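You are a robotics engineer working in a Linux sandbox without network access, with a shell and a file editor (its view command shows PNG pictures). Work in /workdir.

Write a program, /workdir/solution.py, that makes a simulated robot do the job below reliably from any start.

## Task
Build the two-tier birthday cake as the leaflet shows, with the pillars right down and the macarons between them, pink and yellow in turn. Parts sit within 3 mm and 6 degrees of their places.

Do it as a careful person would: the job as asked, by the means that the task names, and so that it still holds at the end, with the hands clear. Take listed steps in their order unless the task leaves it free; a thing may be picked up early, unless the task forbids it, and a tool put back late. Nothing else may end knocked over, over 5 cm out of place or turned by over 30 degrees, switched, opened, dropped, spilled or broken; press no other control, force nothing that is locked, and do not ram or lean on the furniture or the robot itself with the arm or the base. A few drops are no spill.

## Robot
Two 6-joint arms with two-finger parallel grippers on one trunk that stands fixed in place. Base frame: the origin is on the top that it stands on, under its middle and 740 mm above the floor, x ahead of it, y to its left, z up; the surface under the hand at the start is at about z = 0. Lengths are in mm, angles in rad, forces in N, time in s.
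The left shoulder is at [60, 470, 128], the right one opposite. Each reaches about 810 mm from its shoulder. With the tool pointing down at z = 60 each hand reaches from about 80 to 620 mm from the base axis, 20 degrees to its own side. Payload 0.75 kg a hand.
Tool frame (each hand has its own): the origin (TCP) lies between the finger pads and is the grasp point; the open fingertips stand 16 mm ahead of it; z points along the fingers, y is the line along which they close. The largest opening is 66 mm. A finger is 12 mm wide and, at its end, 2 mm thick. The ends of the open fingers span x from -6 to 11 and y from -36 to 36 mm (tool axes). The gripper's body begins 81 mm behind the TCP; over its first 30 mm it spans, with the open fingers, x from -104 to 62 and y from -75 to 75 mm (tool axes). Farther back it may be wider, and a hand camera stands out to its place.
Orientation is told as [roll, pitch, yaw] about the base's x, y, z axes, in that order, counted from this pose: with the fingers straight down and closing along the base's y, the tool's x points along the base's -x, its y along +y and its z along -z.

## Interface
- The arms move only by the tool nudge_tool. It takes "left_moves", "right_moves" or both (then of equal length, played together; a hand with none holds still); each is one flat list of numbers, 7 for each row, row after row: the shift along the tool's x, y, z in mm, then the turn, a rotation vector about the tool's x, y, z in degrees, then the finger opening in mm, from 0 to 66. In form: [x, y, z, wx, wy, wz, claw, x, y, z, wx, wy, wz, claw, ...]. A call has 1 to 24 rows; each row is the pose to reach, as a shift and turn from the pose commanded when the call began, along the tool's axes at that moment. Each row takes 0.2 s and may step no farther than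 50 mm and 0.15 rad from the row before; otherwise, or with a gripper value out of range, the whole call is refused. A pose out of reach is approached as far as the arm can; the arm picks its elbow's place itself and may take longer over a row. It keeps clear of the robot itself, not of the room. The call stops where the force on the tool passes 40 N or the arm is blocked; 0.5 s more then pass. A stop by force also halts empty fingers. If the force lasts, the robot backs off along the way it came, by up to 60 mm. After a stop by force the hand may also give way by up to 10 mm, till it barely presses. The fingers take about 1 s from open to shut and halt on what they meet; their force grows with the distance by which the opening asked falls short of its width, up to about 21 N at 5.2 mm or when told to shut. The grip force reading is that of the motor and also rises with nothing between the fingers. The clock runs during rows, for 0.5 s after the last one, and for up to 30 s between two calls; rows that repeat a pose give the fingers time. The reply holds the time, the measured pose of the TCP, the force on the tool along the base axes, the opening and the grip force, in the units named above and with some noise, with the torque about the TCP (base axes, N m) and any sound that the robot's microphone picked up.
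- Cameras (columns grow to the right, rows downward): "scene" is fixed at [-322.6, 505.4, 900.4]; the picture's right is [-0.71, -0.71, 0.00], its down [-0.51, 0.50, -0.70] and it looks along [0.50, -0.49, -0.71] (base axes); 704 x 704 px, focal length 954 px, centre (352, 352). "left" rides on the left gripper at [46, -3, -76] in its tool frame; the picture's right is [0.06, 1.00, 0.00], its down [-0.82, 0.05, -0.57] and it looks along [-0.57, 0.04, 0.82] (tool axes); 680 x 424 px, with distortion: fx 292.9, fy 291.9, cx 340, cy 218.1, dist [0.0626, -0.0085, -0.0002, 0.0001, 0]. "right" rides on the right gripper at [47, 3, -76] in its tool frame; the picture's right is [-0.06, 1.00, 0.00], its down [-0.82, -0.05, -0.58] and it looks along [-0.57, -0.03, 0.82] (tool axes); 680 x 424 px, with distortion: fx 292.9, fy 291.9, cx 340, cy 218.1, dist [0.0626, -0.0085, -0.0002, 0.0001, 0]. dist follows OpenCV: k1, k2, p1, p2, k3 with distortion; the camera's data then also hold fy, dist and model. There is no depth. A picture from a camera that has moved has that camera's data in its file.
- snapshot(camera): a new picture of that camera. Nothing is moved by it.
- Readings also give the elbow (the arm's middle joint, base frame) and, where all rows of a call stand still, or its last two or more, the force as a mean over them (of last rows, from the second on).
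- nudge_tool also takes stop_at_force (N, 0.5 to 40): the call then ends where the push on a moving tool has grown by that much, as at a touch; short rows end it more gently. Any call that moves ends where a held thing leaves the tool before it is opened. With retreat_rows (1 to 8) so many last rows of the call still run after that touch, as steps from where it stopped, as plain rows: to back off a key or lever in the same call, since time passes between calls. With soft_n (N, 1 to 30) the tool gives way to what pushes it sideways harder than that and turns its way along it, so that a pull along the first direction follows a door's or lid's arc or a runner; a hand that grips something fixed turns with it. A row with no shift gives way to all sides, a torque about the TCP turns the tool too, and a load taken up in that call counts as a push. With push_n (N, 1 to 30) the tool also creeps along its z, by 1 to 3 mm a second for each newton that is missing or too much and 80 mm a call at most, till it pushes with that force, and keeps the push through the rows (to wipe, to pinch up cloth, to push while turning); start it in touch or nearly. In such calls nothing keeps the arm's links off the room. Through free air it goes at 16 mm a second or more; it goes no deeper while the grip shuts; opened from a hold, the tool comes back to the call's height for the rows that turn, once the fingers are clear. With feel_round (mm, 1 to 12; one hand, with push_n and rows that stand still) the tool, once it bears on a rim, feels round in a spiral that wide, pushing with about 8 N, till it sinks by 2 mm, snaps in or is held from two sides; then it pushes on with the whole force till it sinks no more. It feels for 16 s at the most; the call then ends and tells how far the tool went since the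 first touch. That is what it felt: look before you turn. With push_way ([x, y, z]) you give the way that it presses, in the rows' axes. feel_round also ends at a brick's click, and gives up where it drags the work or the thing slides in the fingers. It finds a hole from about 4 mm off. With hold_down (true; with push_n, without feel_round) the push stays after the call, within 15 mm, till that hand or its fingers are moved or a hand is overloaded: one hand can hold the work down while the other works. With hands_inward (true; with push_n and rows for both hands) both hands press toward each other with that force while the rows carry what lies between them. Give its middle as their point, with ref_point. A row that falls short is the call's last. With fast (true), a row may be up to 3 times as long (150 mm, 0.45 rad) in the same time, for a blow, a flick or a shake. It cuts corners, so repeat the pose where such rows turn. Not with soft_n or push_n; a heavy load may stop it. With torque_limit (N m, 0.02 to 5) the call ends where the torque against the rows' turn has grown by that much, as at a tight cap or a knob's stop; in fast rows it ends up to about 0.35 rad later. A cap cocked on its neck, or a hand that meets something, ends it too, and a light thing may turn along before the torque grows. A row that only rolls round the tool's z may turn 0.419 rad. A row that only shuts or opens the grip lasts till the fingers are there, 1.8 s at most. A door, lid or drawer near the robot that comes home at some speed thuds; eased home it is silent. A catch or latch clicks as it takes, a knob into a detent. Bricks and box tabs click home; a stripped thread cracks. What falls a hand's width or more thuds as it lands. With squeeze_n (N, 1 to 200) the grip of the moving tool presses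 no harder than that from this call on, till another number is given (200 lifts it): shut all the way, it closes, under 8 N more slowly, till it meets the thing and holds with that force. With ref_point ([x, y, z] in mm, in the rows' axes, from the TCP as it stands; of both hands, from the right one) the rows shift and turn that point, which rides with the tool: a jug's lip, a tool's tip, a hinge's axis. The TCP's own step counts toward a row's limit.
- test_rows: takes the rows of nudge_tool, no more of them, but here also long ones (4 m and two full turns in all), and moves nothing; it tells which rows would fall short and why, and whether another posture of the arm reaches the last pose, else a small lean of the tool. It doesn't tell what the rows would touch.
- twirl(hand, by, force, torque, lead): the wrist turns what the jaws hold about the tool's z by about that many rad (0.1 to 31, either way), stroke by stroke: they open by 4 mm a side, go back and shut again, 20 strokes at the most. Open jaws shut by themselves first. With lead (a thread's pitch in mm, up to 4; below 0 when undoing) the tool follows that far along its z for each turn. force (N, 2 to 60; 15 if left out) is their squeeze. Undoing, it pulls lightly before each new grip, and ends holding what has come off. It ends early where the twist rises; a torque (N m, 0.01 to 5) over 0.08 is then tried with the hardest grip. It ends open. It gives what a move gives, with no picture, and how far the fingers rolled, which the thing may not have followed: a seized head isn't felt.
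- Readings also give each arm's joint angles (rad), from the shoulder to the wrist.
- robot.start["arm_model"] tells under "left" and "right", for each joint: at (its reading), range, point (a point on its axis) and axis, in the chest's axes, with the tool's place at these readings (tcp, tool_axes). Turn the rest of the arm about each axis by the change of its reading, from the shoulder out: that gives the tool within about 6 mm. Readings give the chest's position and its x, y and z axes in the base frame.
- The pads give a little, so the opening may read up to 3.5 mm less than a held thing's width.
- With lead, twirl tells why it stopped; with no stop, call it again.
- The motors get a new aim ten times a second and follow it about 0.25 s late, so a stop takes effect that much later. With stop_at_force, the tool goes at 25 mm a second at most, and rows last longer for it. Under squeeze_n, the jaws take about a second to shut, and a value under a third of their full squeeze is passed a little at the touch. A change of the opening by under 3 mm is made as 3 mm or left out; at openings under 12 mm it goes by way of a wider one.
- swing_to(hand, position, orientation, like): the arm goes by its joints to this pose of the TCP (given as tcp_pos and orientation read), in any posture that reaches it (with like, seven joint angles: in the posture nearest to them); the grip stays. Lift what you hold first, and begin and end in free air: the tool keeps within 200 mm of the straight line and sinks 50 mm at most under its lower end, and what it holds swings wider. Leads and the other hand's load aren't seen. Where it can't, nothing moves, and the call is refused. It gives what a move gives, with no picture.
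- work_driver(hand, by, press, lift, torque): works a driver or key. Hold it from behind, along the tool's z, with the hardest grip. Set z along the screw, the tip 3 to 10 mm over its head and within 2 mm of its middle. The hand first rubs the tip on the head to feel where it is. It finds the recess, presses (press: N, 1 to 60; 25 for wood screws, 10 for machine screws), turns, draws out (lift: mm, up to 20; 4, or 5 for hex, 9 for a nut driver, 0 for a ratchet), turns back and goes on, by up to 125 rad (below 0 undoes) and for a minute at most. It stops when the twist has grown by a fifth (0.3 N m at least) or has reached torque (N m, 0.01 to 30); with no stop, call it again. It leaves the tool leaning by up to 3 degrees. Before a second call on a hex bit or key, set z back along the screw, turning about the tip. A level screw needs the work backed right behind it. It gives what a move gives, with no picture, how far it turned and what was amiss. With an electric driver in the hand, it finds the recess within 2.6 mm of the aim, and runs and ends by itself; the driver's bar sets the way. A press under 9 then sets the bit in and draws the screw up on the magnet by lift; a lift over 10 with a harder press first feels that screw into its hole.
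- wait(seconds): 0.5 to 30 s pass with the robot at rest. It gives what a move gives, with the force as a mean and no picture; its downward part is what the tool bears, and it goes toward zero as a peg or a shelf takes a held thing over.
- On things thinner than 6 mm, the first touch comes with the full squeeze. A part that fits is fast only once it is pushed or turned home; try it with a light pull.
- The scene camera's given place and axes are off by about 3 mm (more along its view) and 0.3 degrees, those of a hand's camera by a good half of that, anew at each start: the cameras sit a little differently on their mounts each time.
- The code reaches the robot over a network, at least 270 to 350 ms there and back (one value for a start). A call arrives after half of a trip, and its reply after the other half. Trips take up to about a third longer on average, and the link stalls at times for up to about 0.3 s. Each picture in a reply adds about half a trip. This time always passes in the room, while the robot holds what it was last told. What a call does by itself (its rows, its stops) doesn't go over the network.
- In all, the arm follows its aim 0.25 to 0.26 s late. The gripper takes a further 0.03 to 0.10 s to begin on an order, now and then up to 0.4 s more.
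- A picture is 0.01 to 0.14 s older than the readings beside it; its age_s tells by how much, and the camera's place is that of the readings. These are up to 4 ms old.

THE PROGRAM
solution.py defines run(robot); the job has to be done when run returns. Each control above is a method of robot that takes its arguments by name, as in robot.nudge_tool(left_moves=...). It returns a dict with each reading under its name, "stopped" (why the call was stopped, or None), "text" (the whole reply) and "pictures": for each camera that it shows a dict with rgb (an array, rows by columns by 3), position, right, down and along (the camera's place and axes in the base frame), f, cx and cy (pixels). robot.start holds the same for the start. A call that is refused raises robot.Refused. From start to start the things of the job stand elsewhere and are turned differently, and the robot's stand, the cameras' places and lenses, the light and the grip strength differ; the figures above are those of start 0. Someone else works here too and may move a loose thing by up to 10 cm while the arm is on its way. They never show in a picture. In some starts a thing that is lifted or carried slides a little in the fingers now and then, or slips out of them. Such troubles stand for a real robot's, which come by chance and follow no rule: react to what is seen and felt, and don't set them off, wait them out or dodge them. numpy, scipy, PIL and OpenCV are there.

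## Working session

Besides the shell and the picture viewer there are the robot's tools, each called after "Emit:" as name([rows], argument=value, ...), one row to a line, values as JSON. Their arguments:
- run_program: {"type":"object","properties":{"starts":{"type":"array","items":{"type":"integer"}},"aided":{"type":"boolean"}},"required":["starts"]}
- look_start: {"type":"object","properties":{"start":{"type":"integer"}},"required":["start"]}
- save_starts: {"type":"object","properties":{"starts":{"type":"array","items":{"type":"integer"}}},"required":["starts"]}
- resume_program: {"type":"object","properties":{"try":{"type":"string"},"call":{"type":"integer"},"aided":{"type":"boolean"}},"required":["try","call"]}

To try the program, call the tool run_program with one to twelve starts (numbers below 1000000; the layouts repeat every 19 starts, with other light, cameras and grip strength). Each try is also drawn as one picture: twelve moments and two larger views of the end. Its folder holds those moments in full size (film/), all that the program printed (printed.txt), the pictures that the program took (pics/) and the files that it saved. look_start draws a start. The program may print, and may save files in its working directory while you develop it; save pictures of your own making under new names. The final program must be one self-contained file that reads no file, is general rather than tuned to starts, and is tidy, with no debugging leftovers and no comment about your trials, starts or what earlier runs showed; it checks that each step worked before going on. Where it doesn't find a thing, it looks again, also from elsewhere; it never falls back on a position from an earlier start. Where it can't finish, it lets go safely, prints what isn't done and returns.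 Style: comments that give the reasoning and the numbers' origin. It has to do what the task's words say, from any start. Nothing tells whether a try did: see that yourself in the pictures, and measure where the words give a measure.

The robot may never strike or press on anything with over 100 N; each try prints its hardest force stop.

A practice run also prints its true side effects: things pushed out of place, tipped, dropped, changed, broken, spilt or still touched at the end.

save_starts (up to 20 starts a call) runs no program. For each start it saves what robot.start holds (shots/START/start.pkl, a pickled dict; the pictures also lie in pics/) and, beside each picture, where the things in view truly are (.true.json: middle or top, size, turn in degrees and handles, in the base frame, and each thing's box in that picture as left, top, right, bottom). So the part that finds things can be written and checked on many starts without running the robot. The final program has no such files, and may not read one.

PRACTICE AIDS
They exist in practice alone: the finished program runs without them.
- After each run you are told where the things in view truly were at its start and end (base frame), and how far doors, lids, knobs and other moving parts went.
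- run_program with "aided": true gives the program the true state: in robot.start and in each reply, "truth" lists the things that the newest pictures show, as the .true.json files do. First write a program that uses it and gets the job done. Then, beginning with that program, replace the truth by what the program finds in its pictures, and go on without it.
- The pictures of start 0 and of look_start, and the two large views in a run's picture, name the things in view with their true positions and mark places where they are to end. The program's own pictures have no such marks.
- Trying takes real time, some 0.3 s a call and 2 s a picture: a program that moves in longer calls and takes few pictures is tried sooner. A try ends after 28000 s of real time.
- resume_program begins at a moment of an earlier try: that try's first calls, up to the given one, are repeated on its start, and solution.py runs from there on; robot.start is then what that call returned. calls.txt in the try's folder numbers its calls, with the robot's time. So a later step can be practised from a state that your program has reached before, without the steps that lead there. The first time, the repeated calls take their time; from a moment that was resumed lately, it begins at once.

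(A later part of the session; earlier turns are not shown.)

```bash
cd /workdir && cat src/00* src/10_geo.py src/20_arm.py 2>/dev/null
```

```text
import itertools

import cv2
import numpy as np
from scipy.spatial.distance import cdist
from scipy.spatial.transform import Rotation

# ------------------------------------------------------------------------------------------------
# Geometry. A pose is a 4 x 4 matrix; lengths are in mm.
# ------------------------------------------------------------------------------------------------

UP = np.array([0.0, 0.0, 1.0])
FINGERS_DOWN = np.diag([-1.0, 1.0, -1.0])      # the tool's axes at the orientation [0, 0, 0]
NONE = (-np.inf, None)                         # the score and the choice where there is no choice


def turn(vector):
    return cv2.Rodrigues(np.asarray(vector, float))[0]


def turn_of(matrix):
    return Rotation.from_matrix(matrix[:3, :3]).as_rotvec()


def pose(place=(0, 0, 0), axes=None):
    result = np.eye(4)
    result[:3, 3] = place
    if axes is not None:
        result[:3, :3] = axes
    return result


def inverse(frame):
    return pose(-frame[:3, :3].T @ frame[:3, 3], frame[:3, :3].T)


def apply(frame, points):
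    return np.asarray(points, float) @ frame[:3, :3].T + frame[:3, 3]


def shifted(frame, shift):
    return pose(frame[:3, 3] + shift, frame[:3, :3])


def small(six):
    """The pose of a shift (first three) and a rotation vector (last three)."""
    return pose(six[:3], turn(six[3:]))


def about_z(angle):
    return turn(UP * angle)


def heading(angle):
    return np.array([np.cos(angle), np.sin(angle), 0.0])


def bearing(vector):
    return np.arctan2(vector[1], vector[0])


def wrap(angle, period=2 * np.pi):
    return (angle + period / 2) % period - period / 2


def length(vector):
    return float(np.linalg.norm(vector))


def unit(vector):
    return np.asarray(vector, float) / max(length(vector), 1e-9)


def squared_up(axes):
    """The rotation nearest to axes that were given with few digits."""
    left, _, right = np.linalg.svd(np.asarray(axes, float))
    return left @ right


def angle_about(axis, start, end):
    """The turn about the axis that brings one direction as near as can be to another."""
    return np.arctan2(axis @ np.cross(start, end), start @ end - (start @ axis) * (end @ axis))


def between(start, end, part):
    swing = turn_of(end[:3, :3] @ start[:3, :3].T)
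    return pose(start[:3, 3] + part * (end[:3, 3] - start[:3, 3]), turn(swing * part) @ start[:3, :3])


def tool_axes(yaw, lean=0.0):
    """Fingers down, closing across the heading `yaw`, their tips leaning toward it by `lean`."""
    return about_z(yaw) @ turn([0, -lean, 0]) @ FINGERS_DOWN


def best(choices):
    """The (score, choice) pair with the highest score."""
    return max([NONE, *choices], key=lambda choice: choice[0])


class Unknown:
    """A few numbers to be estimated, with what is believed about them so far."""

    def __init__(self, value, spread):
        self.value = np.array(value, float)
        self.loosen(spread)

    def loosen(self, spread):
        self.cov = np.diag(np.broadcast_to(np.square(spread, dtype=float), self.value.shape))

    @property
    def spread(self):
        return np.sqrt(np.diag(self.cov))


# ------------------------------------------------------------------------------------------------
# The arms
# ------------------------------------------------------------------------------------------------

JOINTS = [0, 1, 3, 4, 5, 6]       # of the seven angles in a reading, the third is no joint
WIDE_OPEN = 66.0
SPARE_REACH = 14.0                # the last of the reach is kept for sag and corrections

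# A joint comes to rest short of its command by its friction, and beyond it by its sag (rad, the
# sag per unit of Arm.load). These are starting values; each arm learns the rest as it moves.
FRICTION = np.array([5.0, 12.0, 8.0, 3.0, 3.0, 5.0]) * 1e-3
SAG = np.array([0.0, 2.8, 3.3, 15.0, 5.0, 0.0]) * 1e-3
# A joint is left alone where its move would shift the fingers by under about a quarter of a mm.
DEAD_BAND = np.array([0.5, 0.6, 0.8, 1.5, 1.5, 4.0]) * 1e-3

# How far an arm truly is from its readings: six joint offsets (rad, largest at the wrist), the
# give of shoulder, elbow and wrist under their load, and the seat of the camera (the given
# "good half" of 3 mm and 0.3 degrees).
CALIBRATION_SPREAD = np.r_[np.radians([0.5, 0.6, 0.8, 2.0, 2.0, 4.0]), 0.001, 0.002, 0.02,
                           1.5, 1.5, 2.0, np.radians([0.2, 0.2, 0.2])]


class Arm:
    """Kinematics of one arm, what it truly does, and what it was last told."""

    def __init__(self, side, start):
        model = start["arm_model"][side]
        chest = pose(start["chest position"], squared_up(np.transpose(start["chest axes"])))
        self.side = side
        self.points = apply(chest, np.array(model["point"])[JOINTS])
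        self.axes = np.array([unit(chest[:3, :3] @ model["axis"][j]) for j in JOINTS])
        self.zero = np.array(model["at"])[JOINTS]
        self.limits = np.array(model["range"])[JOINTS]
        self.home = chest @ pose(model["tcp"], squared_up(np.transpose(model["tool_axes"])))
        self.shoulder = self.points[1]
        self.wrist = apply(inverse(self.home), self.points[4])
        self.calibration = Unknown(np.zeros(15), CALIBRATION_SPREAD)
        self.bias = np.zeros(6)                 # what the last picture showed beyond the calibration
        self.opening = WIDE_OPEN
        self.held = None
        self.gain = 1.0                         # what makes the work top grey in its camera
        self.way = np.zeros(6)                  # the way that each joint last moved
        self.learned = np.zeros((2, 6))         # what the friction model misses, down and up
        self.read(start)
        self.command = self.angles.copy()
        self.mounts = []
        self.note_mount(start["pictures"][side])

    def read(self, reply):
        side = self.side
        axes = Rotation.from_euler("xyz", reply[side + "_orientation"]).as_matrix() @ FINGERS_DOWN
        self.read_pose = pose(reply[side + "_tcp_pos"], axes)
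        # The tool's pose has more digits than the joint angles, so these are taken from it.
        self.angles = self.solve(self.read_pose, np.array(reply[side + "_joint angles"])[JOINTS], self.as_read)
        self.force = np.array(reply[side + "_contact_force"])
        # Around a held thing the pads give, and the fingers stand wider than they read.
        self.gap = max(reply[side + "_opening"], self.held.shape.width + 1 if self.held else 0)
        self.read_gap = reply[side + "_opening"]

    def note_mount(self, picture):
        """The camera's given place on the hand, as the median over the pictures so far."""
        mount = inverse(self.read_pose) @ given_pose(picture)
        self.mounts.append(np.r_[mount[:3, 3], turn_of(mount)])
        self.mount = small(np.median(self.mounts, axis=0))

    def chain(self, angles):
        """The tool's pose, and a point and the axis of each joint."""
        axes, shift = np.eye(3), np.zeros(3)
        points, lines = np.empty((6, 3)), np.empty((6, 3))
        for j in range(6):
            points[j], lines[j] = axes @ self.points[j] + shift, axes @ self.axes[j]
            step = turn(lines[j] * (angles[j] - self.zero[j]))
            axes, shift = step @ axes, step @ (shift - points[j]) + points[j]
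        return pose(shift, axes) @ self.home, points, lines

    def load(self, angles):
        """Gravity's torque on each joint, about in N m, from rough masses of arm and hand."""
        tool, points, lines = self.chain(angles)
        torque = np.zeros(6)
        for middle, mass, last in (((points[1] + points[2]) / 2, 0.8, 2), ((points[2] + points[4]) / 2, 0.7, 3),
                                   (apply(tool, [0, 0, -120]), 0.8, 6)):
            arms = middle - points[:last]
            torque[:last] += mass * (lines[:last, 1] * arms[:, 0] - lines[:last, 0] * arms[:, 1]) / 100
        return torque

    def as_read(self, angles):
        return self.chain(angles)

    def calibrated(self, angles):
        value = self.calibration.value
        give = np.array([0, value[6], value[7], value[8], value[8], 0])
        return self.chain(angles + value[:6] + give * self.load(angles))

    def truly(self, angles):
        tool, points, lines = self.calibrated(angles)
        return tool @ small(self.bias), points, lines

    @property
    def tool(self):
        """Where the tool truly is."""
        return self.truly(self.angles)[0]

    def frame(self, views=()):
        """The tool's pose as the arm's own view among these has it."""
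        own = [view for view in views if view.arm is self]
        return own[0].tool if own else self.tool

    @property
    def camera(self):
        """The camera's true pose in the tool's frame."""
        return self.mount @ small(self.calibration.value[9:])

    def solve(self, goal, seed, model=None):
        """Joint angles near the seed that bring the tool to the goal, or as near as they can."""
        angles = np.array(seed, float)
        weight = np.array([1, 1, 1, 200, 200, 200.0])
        for _ in range(30):
            tool, points, lines = (model or self.truly)(angles)
            miss = np.r_[goal[:3, 3] - tool[:3, 3], turn_of(goal[:3, :3] @ tool[:3, :3].T)] * weight
            if length(miss) < 0.02:
                break
            slope = np.vstack([np.cross(lines, tool[:3, 3] - points).T, lines.T]) * weight[:, None]
            step = np.linalg.solve(slope.T @ slope + np.eye(6), slope.T @ miss)
            angles = np.clip(angles + step * min(1, 0.4 / np.abs(step).max()), *self.limits.T)
        return angles

    def posture(self, goal):
        """The joint angles, elbow up, for a pose of the tool; None where the arm is not at ease.

        This is the closed form for the arm as read, which is near enough to plan with.
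        """
        wrist = apply(goal, self.wrist) - self.shoulder
        upper, fore = self.points[2] - self.shoulder, self.points[4] - self.points[2]
        if not 150 < length(wrist) < length(upper) + length(fore) - SPARE_REACH or length(wrist[:2]) < 70:
            return None
        bend = np.arccos((wrist @ wrist - upper @ upper - fore @ fore) / (2 * length(upper) * length(fore)))
        steps = np.zeros(6)
        steps[0] = angle_about(self.axes[0], upper + fore, wrist)
        steps[2] = bend - angle_about(self.axes[2], upper, fore)
        swing, elbow = turn(self.axes[0] * steps[0]), turn(self.axes[2] * steps[2])
        steps[1] = angle_about(self.axes[1], upper + elbow @ fore, swing.T @ wrist)
        rest = (swing @ turn(self.axes[1] * steps[1]) @ elbow).T @ goal[:3, :3] @ self.home[:3, :3].T
        steps[4] = np.arccos(np.clip(self.axes[3] @ rest @ self.axes[5], -1, 1)) - self.zero[4]
        pitch = turn(self.axes[4] * steps[4])
        steps[3] = angle_about(self.axes[3], pitch @ self.axes[5], rest @ self.axes[5])
        rest = (turn(self.axes[3] * steps[3]) @ pitch).T @ rest
        steps[5] = angle_about(self.axes[5], self.axes[4], rest @ self.axes[4])
        angles = wrap(self.zero + steps)
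        # Clear of the joints' ends, and of the straight wrist, where two of them spin wildly.
        inside = (angles > self.limits[:, 0] + 0.12) & (angles < self.limits[:, 1] - 0.12)
        return angles if inside.all() and angles[4] > 0.3 else None

    def line(self, corners, seed=None):
        """The postures along straight lines through these poses, from the seed's posture on."""
        postures = [self.angles if seed is None else seed]
        start = self.truly(postures[0])[0]
        for end in corners:
            count = int(span(start, end) / 20) + 1
            for k in range(count):
                postures.append(self.solve(between(start, end, (k + 1) / count), postures[-1]))
            start = end
        return postures

    def paced(self, postures, step):
        """Postures along a way, the tool at most `step` mm on from each to the next, easing in and out."""
        fine = np.vstack([postures[0]] + [np.linspace(a, b, int(np.abs(b - a).max() / 0.1) + 2)[1:]
                                          for a, b in zip(postures, postures[1:])])
        tools = [self.chain(angles)[0] for angles in fine]
        legs = np.maximum([span(a, b) for a, b in zip(tools, tools[1:])], 180 * np.abs(np.diff(fine, axis=0)).max(1))
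        marks = np.r_[0, np.cumsum(legs + 1e-6)]
        count = int(np.ceil(marks[-1] / step))
        speeds = np.r_[0.5, np.ones(count - 1), 0.6, 0.25] if count > 1 else np.ones(1 + (marks[-1] > 5))
        ways = np.cumsum(speeds) / speeds.sum() * marks[-1]
        return np.transpose([np.interp(ways, marks, column) for column in fine.T])

    def lead(self, angles, way):
        """How far the command has to be ahead of these angles for a joint that moves this way."""
        learned = np.where(way > 0, self.learned[1], np.where(way < 0, self.learned[0], self.learned.mean(0)))
        return FRICTION * way - SAG * self.load(angles) + learned

    def commands(self, postures):
        """The joint commands under which the arm goes through these postures."""
        aim, way = self.angles.copy(), self.way.copy()
        # A joint that goes on the same way keeps the lead that it has now: if it stuck short of
        # its last aim, it is thereby pushed harder.
        rest = np.clip(self.command - aim - self.lead(aim, way),
                       -0.6 * FRICTION - 0.004 * (way < 0), 0.6 * FRICTION + 0.004 * (way >= 0))
        result = []
        for wanted in postures:
            step = wanted - aim
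            moves = np.abs(step) > DEAD_BAND
            rest = np.where(moves & (np.sign(step) != way), 0.0, rest * np.exp(-np.abs(step) / 0.2))
            way, aim = np.where(moves, np.sign(step), way), np.where(moves, wanted, aim)
            result.append(aim + self.lead(aim, way) + rest)
        return result, way

    def learn(self, before):
        """After a free move: note how much lead the joints that did move have turned out to need."""
        miss = self.command - self.angles - self.lead(self.angles, self.way)
        for j in np.flatnonzero(np.abs(self.angles - before) > 0.006):
            self.learned[int(self.way[j] > 0), j] += 0.3 * np.clip(miss[j], -FRICTION[j], FRICTION[j])


def given_pose(picture):
    return pose(picture["position"], squared_up(np.transpose([picture["right"], picture["down"], picture["along"]])))


def span(start, end):
    """The way between two poses in mm; a turn counts as the arc of a point 280 mm out."""
    return max(length(end[:3, 3] - start[:3, 3]), 280 * length(turn_of(inverse(start) @ end)))


class Body:
    """Both arms: turns true poses into rows, and pictures into views."""

    def __init__(self, robot):
        self.robot = robot
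        self.left, self.right = self.arms = Arm("left", robot.start), Arm("right", robot.start)

    def other(self, arm):
        return self.right if arm is self.left else self.left

    def take(self, reply):
        for arm in self.arms:
            arm.read(reply)
        return reply

    def anchor(self, arm):
        """Rows count from the commanded pose, which no reading tells; a swing to the spot sets it."""
        arm.way = np.zeros(6)
        arm.command = arm.angles + arm.lead(arm.angles, arm.way)
        goal = arm.chain(arm.command)[0]
        orientation = Rotation.from_matrix(goal[:3, :3] @ FINGERS_DOWN).as_euler("xyz")
        self.take(self.robot.swing_to(hand=arm.side, position=goal[:3, 3].tolist(), orientation=orientation.tolist(),
                                      like=np.insert(arm.angles, 2, 0.0).tolist()))

    def play(self, plans, **options):
        """Sends lists of joint commands, one list an arm. Returns the last reply."""
        count = max(len(plan) for plan in plans.values())
        steps = [{arm: plan[min(k, len(plan) - 1)] for arm, plan in plans.items()} for k in range(count)]
        rows, last = [], {arm: arm.command for arm in plans}
        for step in steps:
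            # A row may step 50 mm and 0.15 rad at most.
            jumps = [inverse(arm.chain(last[arm])[0]) @ arm.chain(step[arm])[0] for arm in plans]
            parts = int(max(max(length(jump[:3, 3]) / 46, length(turn_of(jump)) / 0.138) for jump in jumps)) + 1
            rows += [{arm: last[arm] + (step[arm] - last[arm]) * (k + 1) / parts for arm in plans} for k in range(parts)]
            last = step
        for batch in np.array_split(rows, -(-len(rows) // 24)):
            moves = {}
            for arm in plans:
                back = inverse(arm.chain(arm.command)[0])
                shifts = [back @ arm.chain(row[arm])[0] for row in batch]
                moves[arm.side + "_moves"] = [float(v) for shift in shifts
                                              for v in (*shift[:3, 3], *np.degrees(turn_of(shift)), arm.opening)]
            reply = self.take(self.robot.nudge_tool(**moves, **options))
            for arm in plans:
                arm.command = batch[-1][arm]
            if reply["stopped"]:
                for arm in plans:
                    arm.command = arm.angles + arm.lead(arm.angles, 0 * arm.way)
                break
        return reply

    def follow(self, arm, legs, **options):
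        """Takes an arm along legs of (postures, mm a row). Returns whether it ran to the end."""
        before = arm.angles
        plan, arm.way = arm.commands(np.vstack([arm.paced(*leg) for leg in legs]))
        if self.play({arm: plan}, **options)["stopped"]:
            return False
        arm.learn(before)
        return True

    def move(self, arm, *corners, step=25.0, **options):
        """Takes the true tool along straight lines through these poses."""
        return self.follow(arm, [(arm.line(corners), step)], **options)

    def settle(self, arm, goal, point=(0, 0, 0), sideways=0.8, upright=2.0, tries=5):
        """Corrects until a point of the tool is this near to its place. Returns what is left."""
        for attempt in range(tries + 1):
            miss = apply(goal, point) - apply(arm.tool, point)
            if attempt == tries or (length(miss[:2]) <= sideways and abs(miss[2]) <= upright):
                return miss
            self.move(arm, goal, step=12.0)

    def grip(self, arm, opening, squeeze=200, rows=1):
        arm.opening = opening
        return self.play({arm: [arm.command] * rows}, squeeze_n=squeeze)

    def look(self, arm):
        picture = self.robot.snapshot(camera=arm.side)["pictures"][arm.side]
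        arm.note_mount(picture)
        view = View(picture, arm.gain, arm)
        for body in arm_bodies(arm, True) + arm_bodies(self.other(arm), False):
            view.cover(body)
        return view
```

```bash
cd /workdir && cat src/30_vision.py src/40_things.py
```

```text
# ------------------------------------------------------------------------------------------------
# Seeing: a thing's outline is drawn into the pictures where it is believed to be, the true edges
# are sought across it, and the beliefs are corrected until both agree.
# ------------------------------------------------------------------------------------------------

# What a calibrated arm's pose may still be off by in one picture (mm, rad).
VIEW_SPREAD = np.r_[0.7, 0.7, 0.7, np.radians([0.15, 0.15, 0.15])]
SURE = np.r_[0.01, 0.01, 0.01, 1e-4, 1e-4, 1e-4, 1e-4]


class View:
    """A picture, with the means to go between its pixels and the base frame."""

    def __init__(self, picture, gain, arm=None):
        self.arm = arm
        self.raw = picture["rgb"]
        self.height, self.width = self.raw.shape[:2]
        self.lens = np.array([[picture["f"], 0, picture["cx"] - 0.5],
                              [0, picture.get("fy", picture["f"]), picture["cy"] - 0.5], [0, 0, 1]])
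        self.distortion = np.array(picture.get("dist", np.zeros(5)), float)
        self.given = given_pose(picture)
        self.error = Unknown(arm.bias if arm else np.zeros(6), VIEW_SPREAD)
        self.blocked = np.zeros(self.raw.shape[:2], np.uint8)
        if arm:
            self.angles = arm.solve(self.given @ inverse(arm.mount), arm.angles, arm.as_read)
            self.gap = arm.gap
            self.cached = (None, None)
        self.balance(gain)

    def balance(self, gain):
        self.rgb = cv2.GaussianBlur(self.raw.astype(np.float32), (0, 0), 0.6) * np.float32(gain)

    @property
    def tool(self):
        key = self.arm.calibration.value.tobytes()
        if self.cached[0] != key:
            self.cached = (key, self.arm.calibrated(self.angles)[0])
        return self.cached[1] @ small(self.error.value)

    @property
    def camera(self):
        return self.tool @ self.arm.camera if self.arm else self.given @ small(self.error.value)

    def pixels(self, local):
        """Pixels of points in the camera's frame; NaN far outside of its field."""
        flat = local[..., :2] / np.maximum(local[..., 2:], 1e-3)
        square = np.sum(flat ** 2, axis=-1, keepdims=True)
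        flat = flat * np.where(square < 4, 1 + self.distortion[0] * square + self.distortion[1] * square ** 2, np.nan)
        return flat * self.lens.diagonal()[:2] + self.lens[:2, 2]

    def project(self, points):
        return self.pixels(apply(inverse(self.camera), points))

    def on_level(self, pixels, height):
        """Where the rays of these pixels meet the level at this height."""
        flat = cv2.undistortPoints(np.array(pixels, float).reshape(-1, 1, 2), self.lens, self.distortion)[:, 0]
        camera = self.camera
        rays = np.c_[flat, np.ones(len(flat))] @ camera[:3, :3].T
        return camera[:3, 3] + rays * ((height - camera[2, 3]) / np.minimum(rays[:, 2], -1e-3))[:, None]

    def cover(self, corners):
        """Marks what a convex body with these corners hides, with a rim of 2 px."""
        local = apply(inverse(self.camera), corners)
        if local[:, 2].max() < 3:
            return
        flat = cv2.convexHull((local[:, :2] / np.maximum(local[:, 2:], 3)).astype(np.float32))
        area, part = cv2.intersectConvexConvex(flat, np.float32([[-1.3, -0.9], [1.3, -0.9], [1.3, 0.9], [-1.3, 0.9]]))
        if area > 0:
            border = np.linspace(part[:, 0], np.roll(part[:, 0], -1, axis=0), 8, axis=1).reshape(-1, 2)
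            border = self.pixels(np.c_[border, np.ones(len(border))]).round().astype(np.int32)
            cv2.fillPoly(self.blocked, [border], 1)
            cv2.polylines(self.blocked, [border], True, 1, 4)

    def shows(self, pixels, margin=3):
        """Which pixels lie in the picture and not behind the robot."""
        pixels = np.nan_to_num(pixels, nan=-99)
        x, y = pixels[..., 0], pixels[..., 1]
        inside = (x >= margin) & (y >= margin) & (x < self.width - 1 - margin) & (y < self.height - 1 - margin)
        rows, columns = np.clip(y, 0, self.height - 1).astype(int), np.clip(x, 0, self.width - 1).astype(int)
        return inside & (self.blocked[rows, columns] == 0)

    def sample(self, pixels, image=None):
        image = self.rgb if image is None else image
        flat = np.nan_to_num(pixels, nan=-99).astype(np.float32).reshape(-1, 2)
        padded = np.resize(flat, (-(-len(flat) // 512), 512, 2))
        values = cv2.remap(image, padded, None, cv2.INTER_LINEAR, borderMode=cv2.BORDER_REPLICATE)
        return values.reshape(-1, *image.shape[2:])[:len(flat)].reshape(*pixels.shape[:-1], *image.shape[2:])


def ramp(value, low, high):
    return np.clip((value - low) / (high - low), 0, 1)


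def likeness(kind, rgb):
    """From 0 to 1: how much colours look like a kind of thing, the work top being grey at 128."""
    red, green, blue = (rgb[..., k] + 6 for k in range(3))
    if kind == "blue":
        return ramp(blue / red, 1.25, 1.7)
    if kind == "sponge":          # the inside of a hole, from tan at its rim to black
        return np.maximum(ramp(red / blue, 1.05, 1.25), ramp(-green, -60, -40) * ramp(-blue / red, -1.3, -1.1))
    if kind == "white":
        return ramp(green, 90, 130) * ramp(-np.abs(np.log(red / blue)), -0.35, -0.22)
    if kind == "red":
        return ramp(red / green, 1.9, 2.6) * ramp(red, 50, 80)
    if kind == "pink":
        return ramp(red / green, 1.2, 1.42) * ramp(blue / green, 0.85, 1.0) * ramp(green, 45, 70)
    if kind == "yellow":
        return ramp(green / blue, 1.4, 1.9) * ramp(-red / green, -1.65, -1.45) * ramp(green, 45, 80)
    if kind == "gold":
        return ramp(green / blue, 1.25, 1.6) * ramp(red / green, 1.0, 1.1)
    if kind == "wood":
        return ramp(red / blue, 1.25, 1.5) * ramp(-red / green, -1.7, -1.5) * ramp(-green / blue, -2.1, -1.8)
    return ramp(-rgb.max(axis=-1), -85, -60)      # the robot's black


def edge_likeness(kind, inner, outer):
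    """How much the colours on both sides of an edge look like the border of this kind of thing."""
    if kind == "sponge":
        glaze = np.maximum(ramp(outer[..., 2] / (outer[..., 0] + 6), 1.0, 1.2), ramp(outer[..., 1], 130, 170))
        return likeness(kind, inner) * glaze * ramp(outer[..., 2], 45, 65)
    if kind in ("white", "floor"):      # in the hand's shadow white is dark, but it still has no hue
        hue = np.log((inner[..., 0] + 6) / (inner[..., 2] + 6))
        brighter = ramp(inner[..., 1] / (outer[..., 1] + 1), 0.92, 1.08)
        neutral = ramp(inner[..., 1], 35, 60) * ramp(-np.abs(hue), -0.42, -0.28)
        return neutral * (0.5 + 0.5 * brighter if kind == "white" else 1 - brighter)
    if kind == "blue":            # seen at a slant, the glaze mirrors what is around it
        inside, outside = ((colour[..., 2] + 6) / (colour[..., 0] + 6) for colour in (inner, outer))
        return ramp(inside, 1.15, 1.45) * ramp(inside / outside, 1.05, 1.3) * (1 - 0.8 * likeness(kind, outer))
    if kind == "black":
        return likeness(kind, inner) * ramp(outer.max(axis=-1) / (inner.max(axis=-1) + 6), 1.2, 1.6)
    return likeness(kind, inner) * (1 - 0.9 * likeness(kind, outer))


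def ring(radius, height, count=32, middle=(0, 0)):
    angles = np.arange(count) * 2 * np.pi / count
    return np.c_[middle[0] + radius * np.cos(angles), middle[1] + radius * np.sin(angles), np.full(count, height)]


def turned(profile, count=32, middle=(0, 0)):
    """The corners of a convex round body with these (height, radius) pairs."""
    return np.vstack([ring(radius, height, count, middle) for height, radius in profile])


class Thing:
    """A shape and its pose: a rough one and an estimated correction.

    A thing that a hand holds, or that sits in another thing, has its pose in that holder's frame.
    The correction's seventh number is the share by which the thing is squashed along its z.
    """

    def __init__(self, shape, frame, holder=None):
        self.shape, self.pieces = shape, shape.pieces
        self.put(frame, holder)

    def put(self, frame, holder=None, squash=0.0):
        self.holder = holder
        self.rough = inverse(holder.frame()) @ frame if holder else frame
        self.error = Unknown(np.r_[np.zeros(6), squash], SURE)

    def doubt(self, spread, axes=np.eye(3), pivot=(0, 0, 0)):
        """Keeps the pose, but lets it shift along these axes, and turn about them through its point `pivot`."""
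        self.rough, squash = self.local, self.error.value[6]
        lever = np.eye(6)
        lever[:3, 3:] = np.cross(np.eye(3), pivot)
        ways = lever @ np.kron(np.eye(2), self.frame()[:3, :3].T @ axes)
        self.error = Unknown(np.r_[np.zeros(6), squash], np.r_[SURE[:6], 0.04 if squash > 0.01 else SURE[6]])
        self.error.cov[:6, :6] += ways @ np.diag(np.square(spread, dtype=float)) @ ways.T
        return self

    @property
    def local(self):
        return self.rough @ small(self.error.value[:6])

    @property
    def holders(self):
        """What it rides on, and what that rides on in turn."""
        return [self.holder] + getattr(self.holder, "holders", []) if self.holder else []

    def frame(self, views=()):
        return self.holder.frame(views) @ self.local if self.holder else self.local

    def drawn(self, views=()):
        """Its frame, flattened by the squash, which leaves the level 8 mm up in place."""
        squash = self.error.value[6]
        return self.frame(views) @ pose(UP * 8 * squash, np.diag([1, 1, 1 - squash]))

    @property
    def place(self):
        return self.frame()[:3, 3]


def outline(view, pieces, frame, spacing=3.5):
    """Points on the pieces' silhouette: where on the thing, their outward normals, their pieces."""
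    to_camera = inverse(view.camera) @ frame
    hulls = []
    for number, (kind, corners) in enumerate(pieces):
        local = apply(to_camera, corners)
        edge_on = kind in ("sponge", "floor") and unit(local.mean(axis=0)) @ unit(to_camera[:3, 2]) > -0.27
        if local[:, 2].min() > 8 and not edge_on:
            # The hull is taken without the lens's distortion, where straight edges are straight.
            flat = (local[:, :2] / local[:, 2:] * view.lens[0, 0]).astype(np.float32)
            order = cv2.convexHull(flat, returnPoints=False)[:, 0]
            hulls.append((number, kind, corners[order], flat[order], local[order, 2]))
    found = []
    for number, kind, corners, flat, depths in hulls:
        sides = np.roll(flat, -1, axis=0) - flat
        marks = np.r_[0, np.cumsum(np.linalg.norm(sides, axis=1))]
        count = int(np.clip(marks[-1] / spacing, 16, 160))
        ways = (np.arange(count) + 0.5) * marks[-1] / count
        side = np.searchsorted(marks, ways) - 1
        after = (side + 1) % len(flat)
        part = (ways - marks[side]) / (marks[side + 1] - marks[side])
        spots = flat[side] + sides[side] * part[:, None]
        part = part * depths[side] / (part * depths[side] + (1 - part) * depths[after])
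        points = corners[side] + (corners[after] - corners[side]) * part[:, None]
        normals = np.c_[sides[side, 1], -sides[side, 0]] / np.linalg.norm(sides[side], axis=1)[:, None]
        free = np.ones(count, bool)
        for other, other_kind, _, border, _ in hulls:
            if other != number and other_kind == kind:
                edges = np.roll(border, -1, axis=0) - border
                offsets = (spots + 1.5 * normals)[:, None] - border
                free &= ~(offsets[..., 0] * edges[:, 1] - offsets[..., 1] * edges[:, 0] < 0).all(axis=1)
        # The normals in the picture proper follow from a small step along the silhouette.
        local = apply(to_camera, points)
        along = view.pixels(local + np.c_[-normals[:, 1], normals[:, 0], np.zeros(count)] * 0.01) - view.pixels(local)
        normals = np.c_[along[:, 1], -along[:, 0]] / np.linalg.norm(along, axis=1)[:, None]
        free &= view.shows(view.pixels(local))
        found.append((points[free], normals[free], np.full(free.sum(), number)))
    if not found:
        return np.zeros((0, 3)), np.zeros((0, 2)), np.zeros(0, int)
    return tuple(np.concatenate(column) for column in zip(*found))


def seek_edges(view, pixels, normals, kinds, reach):
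    """The best edge within `reach` pixels along each normal, and whether there is one."""
    ways = np.arange(-reach - 3, reach + 3.01, 0.5)
    spots = pixels[:, None] + normals[:, None] * ways[:, None]
    colours, seen = view.sample(spots), view.shows(spots, 0)
    # The slope is taken over 2 px; the colours of both sides 2 px from the edge, past the blur.
    slope = np.linalg.norm(colours[:, 8:-4] - colours[:, 4:-8], axis=2)
    score = np.zeros_like(slope)
    for kind in set(kinds):
        rows = kinds == kind
        score[rows] = edge_likeness(kind, colours[rows, 2:-10], colours[rows, 10:-2])
    score *= np.sqrt(ramp(slope, 8, 70)) * seen[:, 2:-10] * seen[:, 10:-2] * (1 - 0.4 * (ways[6:-6] / reach) ** 2)
    score[:, 1:-1] *= (slope[:, 1:-1] >= slope[:, :-2]) & (slope[:, 1:-1] >= slope[:, 2:])
    best = 1 + score[:, 1:-1].argmax(axis=1)
    rows = np.arange(len(best))
    before, peak, after = slope[rows, best - 1], slope[rows, best], slope[rows, best + 1]
    way = ways[6:-6][best] + 0.25 * np.clip((before - after) / np.minimum(before - 2 * peak + after, -1e-6), -1, 1)
    return pixels + normals * way[:, None], score[rows, best] > 0.2


def fit(views, things, reaches=(8, 5, 3, 2), also=(), room=None):
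    """Corrects the things' poses, the views' own errors and `also` by what the views show.

    Returns, for each thing and view, how many outline points of each piece were in sight (not
    hidden in the room) and how many of these lie on an edge of their kind.
    """
    unknowns = [view.error for view in views] + [thing.error for thing in things] + list(also)
    slots, size = {}, 0
    for unknown in unknowns:
        slots[unknown] = np.arange(size, size + len(unknown.value))
        size += len(unknown.value)
    prior = np.concatenate([unknown.value for unknown in unknowns])
    scale = np.concatenate([unknown.spread for unknown in unknowns])
    belief = np.zeros((size, size))
    for unknown, slot in slots.items():
        belief[np.ix_(slot, slot)] = np.linalg.inv(unknown.cov / np.outer(scale[slot], scale[slot]))
    tally = {}
    for reach in reaches:
        matches = []
        for view, thing in itertools.product(views, things):
            frame = thing.drawn(views)
            points, normals, numbers = outline(view, thing.pieces, frame)
            if room and len(points):
                open_to_view = room.in_sight(view.camera[:3, 3], apply(frame, points), thing)
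                points, normals, numbers = points[open_to_view], normals[open_to_view], numbers[open_to_view]
            count = len(thing.pieces)
            tally[thing, view] = np.bincount(numbers, minlength=count), np.zeros(count, int)
            if len(points):
                kinds = np.array([thing.pieces[number][0] for number in numbers])
                edges, good = seek_edges(view, view.project(apply(frame, points)), normals, kinds, reach)
                if good.sum() >= 5:
                    matches.append((view, thing, points[good], normals[good], edges[good], numbers[good]))
        for _ in range(2):
            normal = belief.copy()
            pull = belief @ ((prior - np.concatenate([unknown.value for unknown in unknowns])) / scale)
            for view, thing, points, normals, edges, numbers in matches:
                def misses():
                    spots = view.project(apply(thing.drawn(views), points))
                    return np.nan_to_num(np.sum((spots - edges) * normals, axis=1))

                involved = [view] + [other for other in views if other.arm is thing.holder is not None][:1]
                used = {v.error for v in involved} | {v.arm.calibration for v in involved if v.arm}
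                used |= {other.error for other in [thing] + thing.holders if other in things}
                miss, columns, slopes = misses(), [], []
                for unknown in (u for u in unknowns if u in used):
                    for k, column in enumerate(slots[unknown]):
                        unknown.value[k] += 0.01 * scale[column]
                        slopes.append((misses() - miss) / 0.01)
                        unknown.value[k] -= 0.01 * scale[column]
                        columns.append(column)
                # Neighbouring edge points err alike, so each counts as if it were good to 1 px only.
                weight = 1 / (1 + (miss / max(0.7, reach / 3)) ** 2)
                slopes = np.array(slopes)
                normal[np.ix_(columns, columns)] += (slopes * weight) @ slopes.T
                pull[columns] -= slopes @ (weight * miss)
                tally[thing, view][1][:] = np.bincount(numbers[np.abs(miss) < 1.3], minlength=len(thing.pieces))
            step = np.linalg.solve(normal, pull) * scale
            for unknown, slot in slots.items():
                unknown.value += step[slot]
    cov = np.linalg.inv(normal) * np.outer(scale, scale)
    for unknown, slot in slots.items():
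        unknown.cov = cov[np.ix_(slot, slot)]
    return tally


def agreement(tally, thing, pieces=slice(None)):
    """The share of the thing's outline, as far as it is in sight, that the pictures bear out."""
    counts = np.array([np.array(pair)[:, pieces].sum(axis=1) for (seen, _), pair in tally.items() if seen is thing])
    in_sight, borne_out = counts.sum(axis=0)
    return borne_out / max(in_sight, 12)


# ------------------------------------------------------------------------------------------------
# The things. Their sizes are measured on the parts; their places on the leaflet's "from above".
# ------------------------------------------------------------------------------------------------

CAKE_TOP = 70.0
PILLAR_HOLES = np.array([[40.0, 40, CAKE_TOP], [-40, 40, CAKE_TOP], [-40, -40, CAKE_TOP], [40, -40, CAKE_TOP]])
MACARON_RING = 72.0
MACARON_HEIGHT = 21.0
RISER_TOP = 50.0
PLATE_RADIUS, RIM, RIM_TOP, TIER_TOP = 72.0, 3.5, 15.5, 46.0      # the tier's frame is on the plate's underside
STAR_HOLE = np.array([0.0, 0, TIER_TOP])
CANDLE_HOLES = np.array([STAR_HOLE + 30 * heading(k * np.pi / 2) for k in range(4)])


def drum(radius, low, high):
    return slab(0, 0, low, high, radius)


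def slab(half_x, half_y, low, high, rounding=0.0, seat=np.eye(4)):
    """A solid to keep clear of: its pose, and the half sides, rounding and half height of a prism."""
    return seat @ pose([0, 0, (low + high) / 2]), (half_x, half_y, rounding, (high - low) / 2)


def cuboid(half_x, half_y, low, high):
    return np.array(list(itertools.product((-half_x, half_x), (-half_y, half_y), (low, high))), float)


class Shape:
    """What a kind of thing looks like (pieces) and what room it takes (solids)."""

    def __init__(self, name, pieces, solids, **measures):
        self.name, self.pieces, self.solids = name, pieces, solids
        vars(self).update(measures)


def star_points():
    """The five points of the star, whose middle is 95.3 mm up the stick; they stand 20.7 mm out."""
    corners = ((20.7, 0), (10.5, np.pi / 5), (10.5, -np.pi / 5), (0.1, np.pi))
    return [("gold", np.array([(radius * np.sin(way + offset), side, 95.3 + radius * np.cos(way + offset))
                               for side in (-3.3, 3.3) for radius, offset in corners]))
            for way in np.arange(5) * 2 * np.pi / 5]


CAKE = Shape("large cake",
             [("blue", turned([(11, 95.5), (64, 95.5), (68.3, 93.8), (CAKE_TOP, 89.5)], 72))]
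             + [("sponge", ring(7.5, CAKE_TOP, 24, hole)) for hole in PILLAR_HOLES],
             [drum(96, 0, CAKE_TOP), drum(118, 0, 12)])
RISER = Shape("riser", [], [drum(39, 0, RISER_TOP)])

# Of the parts: each is the same again after a turn of `spin` degrees about its z. It goes `spike`
# deep into its seat, and is `width` thick where it is gripped.
TIER = Shape("top tier",
             [("white", turned([(0, PLATE_RADIUS), (RIM_TOP, PLATE_RADIUS)], 48)),
              ("white", turned([(RIM_TOP, 46.6), (42, 46.6), (TIER_TOP, 42.6)], 36)),
              ("floor", ring(PLATE_RADIUS - RIM, RIM_TOP, 48))]
             + [("sponge", ring(4.6, TIER_TOP, 16, hole)) for hole in (*CANDLE_HOLES, STAR_HOLE)]
             + [("gold", turned([(4.2, 5), (5.7, 3)], 16, hole)) for hole in PILLAR_HOLES],
             [drum(46.6, 0, TIER_TOP), drum(PLATE_RADIUS, -8, RIM_TOP)],
             spin=90, spike=8.0, width=RIM_TOP)
MACARONS = {colour: Shape(colour + " macaron",
                          [(colour, turned([(0, 14), (5.3, 17.8), (15.7, 17.8), (19.3, 15.6), (MACARON_HEIGHT, 11)], 24))],
                          [drum(18, 0, MACARON_HEIGHT)], spin=15, spike=0.0, width=35.6)
            for colour in ("pink", "yellow")}

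# A rod's frame is at its tip, z along it; it may be gripped at the heights `holds`. Lying down, its
# axis is at the heights `lying` at both ends.
PILLAR = Shape("pillar",
               [("white", turned([(58, 7.9), (107, 7.9), (110, 5.3)], 20)),
                ("white", turned([(0, 3.4), (6, 6.15), (58, 6.15)], 20))],
               [drum(8, 58, 110), drum(6.1, 0, 58)],
               spin=15, spike=58.0, width=16.0, long=110.0, holds=(78.0, 92.0), lying=(8.0, 8.0))
CANDLE = Shape("candle",
               [("red", turned([(31.5, 4.5), (70, 4.5), (75, 1.2)], 16)), ("white", turned([(22, 7), (31.5, 7)], 16)),
                ("white", turned([(0, 1), (5, 2.8), (22, 2.8)], 12))],
               [drum(4.5, 31, 81), drum(7, 22, 32), drum(2.8, 0, 22)],
               spin=15, spike=22.0, width=9.0, long=81.0, holds=(43.0, 55.0, 67.0), lying=(8.8, 3.9))
STAR = Shape("star",
             [("gold", turned([(0, 1), (5, 2.8), (22, 2.8)], 12)), ("gold", turned([(22, 7), (33, 7)], 16)),
              ("gold", turned([(33, 3.4), (85, 3.4)], 12))] + star_points(),
             [slab(20, 4, 96, 106), slab(13, 4, 78, 116), drum(3.4, 33, 85), drum(7, 22, 33), drum(2.8, 0, 22)],
             spin=180, spike=22.0, width=7.0, long=116.0, holds=(46.0, 56.0, 98.0), lying=(8.0, 3.8))
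RODS = (PILLAR, CANDLE, STAR)

# The rods stand 4 mm above the work top, in the `slots` along their block.
PILLAR_BLOCK = Shape("pillar block", [("wood", cuboid(90, 25, 0, 36))], [slab(90, 25, 0, 36)],
                     top=36.0, rod=PILLAR, slots=(-67.5, -22.5, 22.5, 67.5))
CANDLE_BLOCK = Shape("candle block", [("wood", cuboid(100, 25, 0, 26))], [slab(100, 25, 0, 26)],
                     top=26.0, rod=CANDLE, slots=(-80.0, -40.0, 40.0, 80.0))
ROD_FOOT = 4.0

# The leaflet's frame is at the middle of its lower edge, x into it; its face leans back.
LEAFLET_FACE = pose((0, 0, 0), turn([0, np.radians(25), 0]))
LEAFLET = Shape("leaflet", [("white", apply(LEAFLET_FACE, cuboid(0.5, 210, 0, 297)))],
                [slab(50, 210, -50, 297, seat=LEAFLET_FACE @ pose([50, 0, 0]))])

# The robot's own feet and its trunk, which leans back from its foot.
ROBOT = Shape("robot", [], [slab(0, 0, 0, 85, 105, pose([60, side * 470, 0])) for side in (-1, 1)]
              + [drum(55, 0, 50), slab(0, 0, 0, 800, 24, pose((0, 0, 0), turn([0, -0.2, 0])))])

# A finger's sections: z, from and to in x, and from and to in y counted from half the opening.
FINGER = np.array([[16.6, -1.15, 8.55, -0.3, 1.7], [-19.4, -15.9, 15.8, 4.0, 17.2]])
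FINGER_ROOT = np.array([[-19.4, -15.9, 15.8, 4.0, 17.2], [-40, -24.5, 24.5, 6.5, 29], [-68, -24.5, 28, 8, 30]])
FINGER_ROOM = np.array([[16.6, -2, 9, 0, 2], [0, -8.5, 15, 0, 9.5], [-20, -16, 25, 1, 17.5], [-40, -24, 34, 3, 27],
                        [-80, -22, 26, 5, 28]])
PAD = np.array([3.6, 0.0, 9.0])      # the middle of the fingers' solid ends, where they hold best

# The rest of a hand as balls (x, y, z, radius): its rail, its two cameras and its body.
HAND_BALLS = np.array([(x, y, -88, 20) for x in (-6, 12) for y in np.linspace(-61, 61, 7)]
                      + [(50, 0, -84, 15), (-80, -12, -116, 36), (-80, 12, -116, 36), (-45, 0, -140, 26)]
                      + [(0, 0, z, 36) for z in (-130, -165, -200)], float)


def finger_corners(sections, opening, side):
    return np.array([(x, side * (opening / 2 + y), section[0])
                     for section in sections for x in section[1:3] for y in section[3:5]])


def finger_balls():
    """Balls of 1 mm on the skin of one shut finger, closer together near its end."""
    balls = []
    for z in (16, 12, 8, 4, 0, -5, -10, -16, -23, -31, -40, -50, -62, -75):
        low_x, high_x, low_y, high_y = (np.interp(-z, -FINGER_ROOM[:, 0], column) for column in FINGER_ROOM.T[1:])
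        apart = 4.5 if z > -12 else 8.0
        xs = np.linspace(low_x + 1, high_x - 1, int((high_x - low_x) / apart) + 2)
        ys = np.linspace(low_y + 1, high_y - 1, int((high_y - low_y) / apart) + 2)
        balls += [(x, y, z, 1.0) for x in xs for y in ys if x in (xs[0], xs[-1]) or y in (ys[0], ys[-1])]
    return np.array(balls)


FINGER_BALLS = finger_balls()


def hand_balls(opening):
    finger = FINGER_BALLS + [0, opening / 2, 0, 0]
    return np.vstack([finger, finger * [1, -1, 1, 1], HAND_BALLS])


def arm_bodies(arm, own):
    """The corners of convex bodies that make up the arm, or in its own pictures just the fingers."""
    tool, points, _ = arm.truly(arm.angles)
    bodies = [apply(tool, finger_corners(sections, arm.gap, side))
              for sections in (FINGER, FINGER_ROOT) for side in (-1, 1)]
    if not own:
        cube = cuboid(1, 1, -1, 1)
        bodies += [apply(tool, ball[:3] + cube * ball[3]) for ball in HAND_BALLS]
        bodies += [np.vstack([points[j] + 35 * cube, points[k] + 35 * cube]) for j, k in ((1, 2), (2, 4))]
    return bodies


def thing_balls(shape):
    """A carried thing as balls, in its own frame."""
    balls = []
    for seat, (half_x, half_y, rounding, half_height) in shape.solids:
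        radius = min(rounding + half_y, 10)
        heights = np.linspace(-1, 1, int(half_height / radius) + 2) * max(half_height - radius, 0)
        spots = ring(rounding - radius, 0, 24) if rounding > radius else np.outer([-1, 0, 1], [max(half_x - radius, 0), 0, 0])
        balls += [(*apply(seat, spot + UP * height), radius) for spot in np.unique(spots, axis=0) for height in heights]
    return np.array(balls)


def moved(frame, balls):
    return np.c_[apply(frame, balls[:, :3]), balls[:, 3]]


def arm_balls(arm, angles, opening, load=None):
    """The whole arm as balls in the base frame; `load` is balls that ride with the tool."""
    tool, points, _ = arm.chain(angles + arm.calibration.value[:6])
    links = np.vstack([np.linspace(points[1], points[2], 8)[4:], np.linspace(points[2], points[4], 8)[1:]])
    hand = hand_balls(opening) if load is None else np.vstack([hand_balls(opening), load])
    return np.vstack([moved(tool, hand), np.c_[links, np.full(len(links), 36.0)]])


class Room:
    """The work top, these things and some loose balls, to measure clearance against."""

    def __init__(self, things, balls=None):
        solids = [(thing.drawn() @ seat, sizes) for thing in things for seat, sizes in thing.shape.solids]
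        self.backs = np.linalg.inv([frame for frame, _ in solids])
        self.sizes = np.array([sizes for _, sizes in solids])
        self.owners = [thing for thing in things for _ in thing.shape.solids]
        self.balls = balls

    def distances(self, points, solids=slice(None)):
        """From each of these solids to each point; below zero the point is in it."""
        backs = self.backs[solids]
        local = np.abs(points @ backs[:, :3, :3].transpose(0, 2, 1) + backs[:, None, :3, 3])
        half_x, half_y, rounding, half_height = self.sizes[solids].T[..., None]
        across = outside(local[..., 0] - half_x, local[..., 1] - half_y) - rounding
        return outside(across, local[..., 2] - half_height)

    def gaps(self, balls):
        """For each ball, the free way to the nearest thing, or to the work top."""
        gaps = np.minimum(self.distances(balls[:, :3]).min(axis=0), balls[:, 2])
        if self.balls is not None:
            gaps = np.minimum(gaps, (cdist(balls[:, :3], self.balls[:, :3]) - self.balls[:, 3]).min(axis=1))
        return gaps - balls[:, 3]

    def gap(self, balls):
        return self.gaps(balls).min()

    def in_sight(self, eye, points, owner=None):
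        """Which points an eye sees, by walking along each line of sight as far as is surely free."""
        lengths = np.linalg.norm(eye - points, axis=1)
        ways, seen = np.full(len(points), 0.5), np.ones(len(points), bool)
        # A thing's outline grazes its own solids. Only the first of them hides it, when entered by 2 mm.
        slack = np.array([99.0 * (thing is owner) for thing in self.owners])[:, None]
        slack[slack.argmax()] = min(slack.max(), 2.0)
        for _ in range(22):
            free = (self.distances(points + (eye - points) * np.minimum(ways / lengths, 1)[:, None]) + slack).min(axis=0)
            seen &= free > -0.8
            ways += np.maximum(free, 2.5)
        return seen


def outside(a, b):
    """The signed distance from the quarter plane where both are below zero."""
    return np.hypot(np.maximum(a, 0), np.maximum(b, 0)) + np.minimum(np.maximum(a, b), 0)
```

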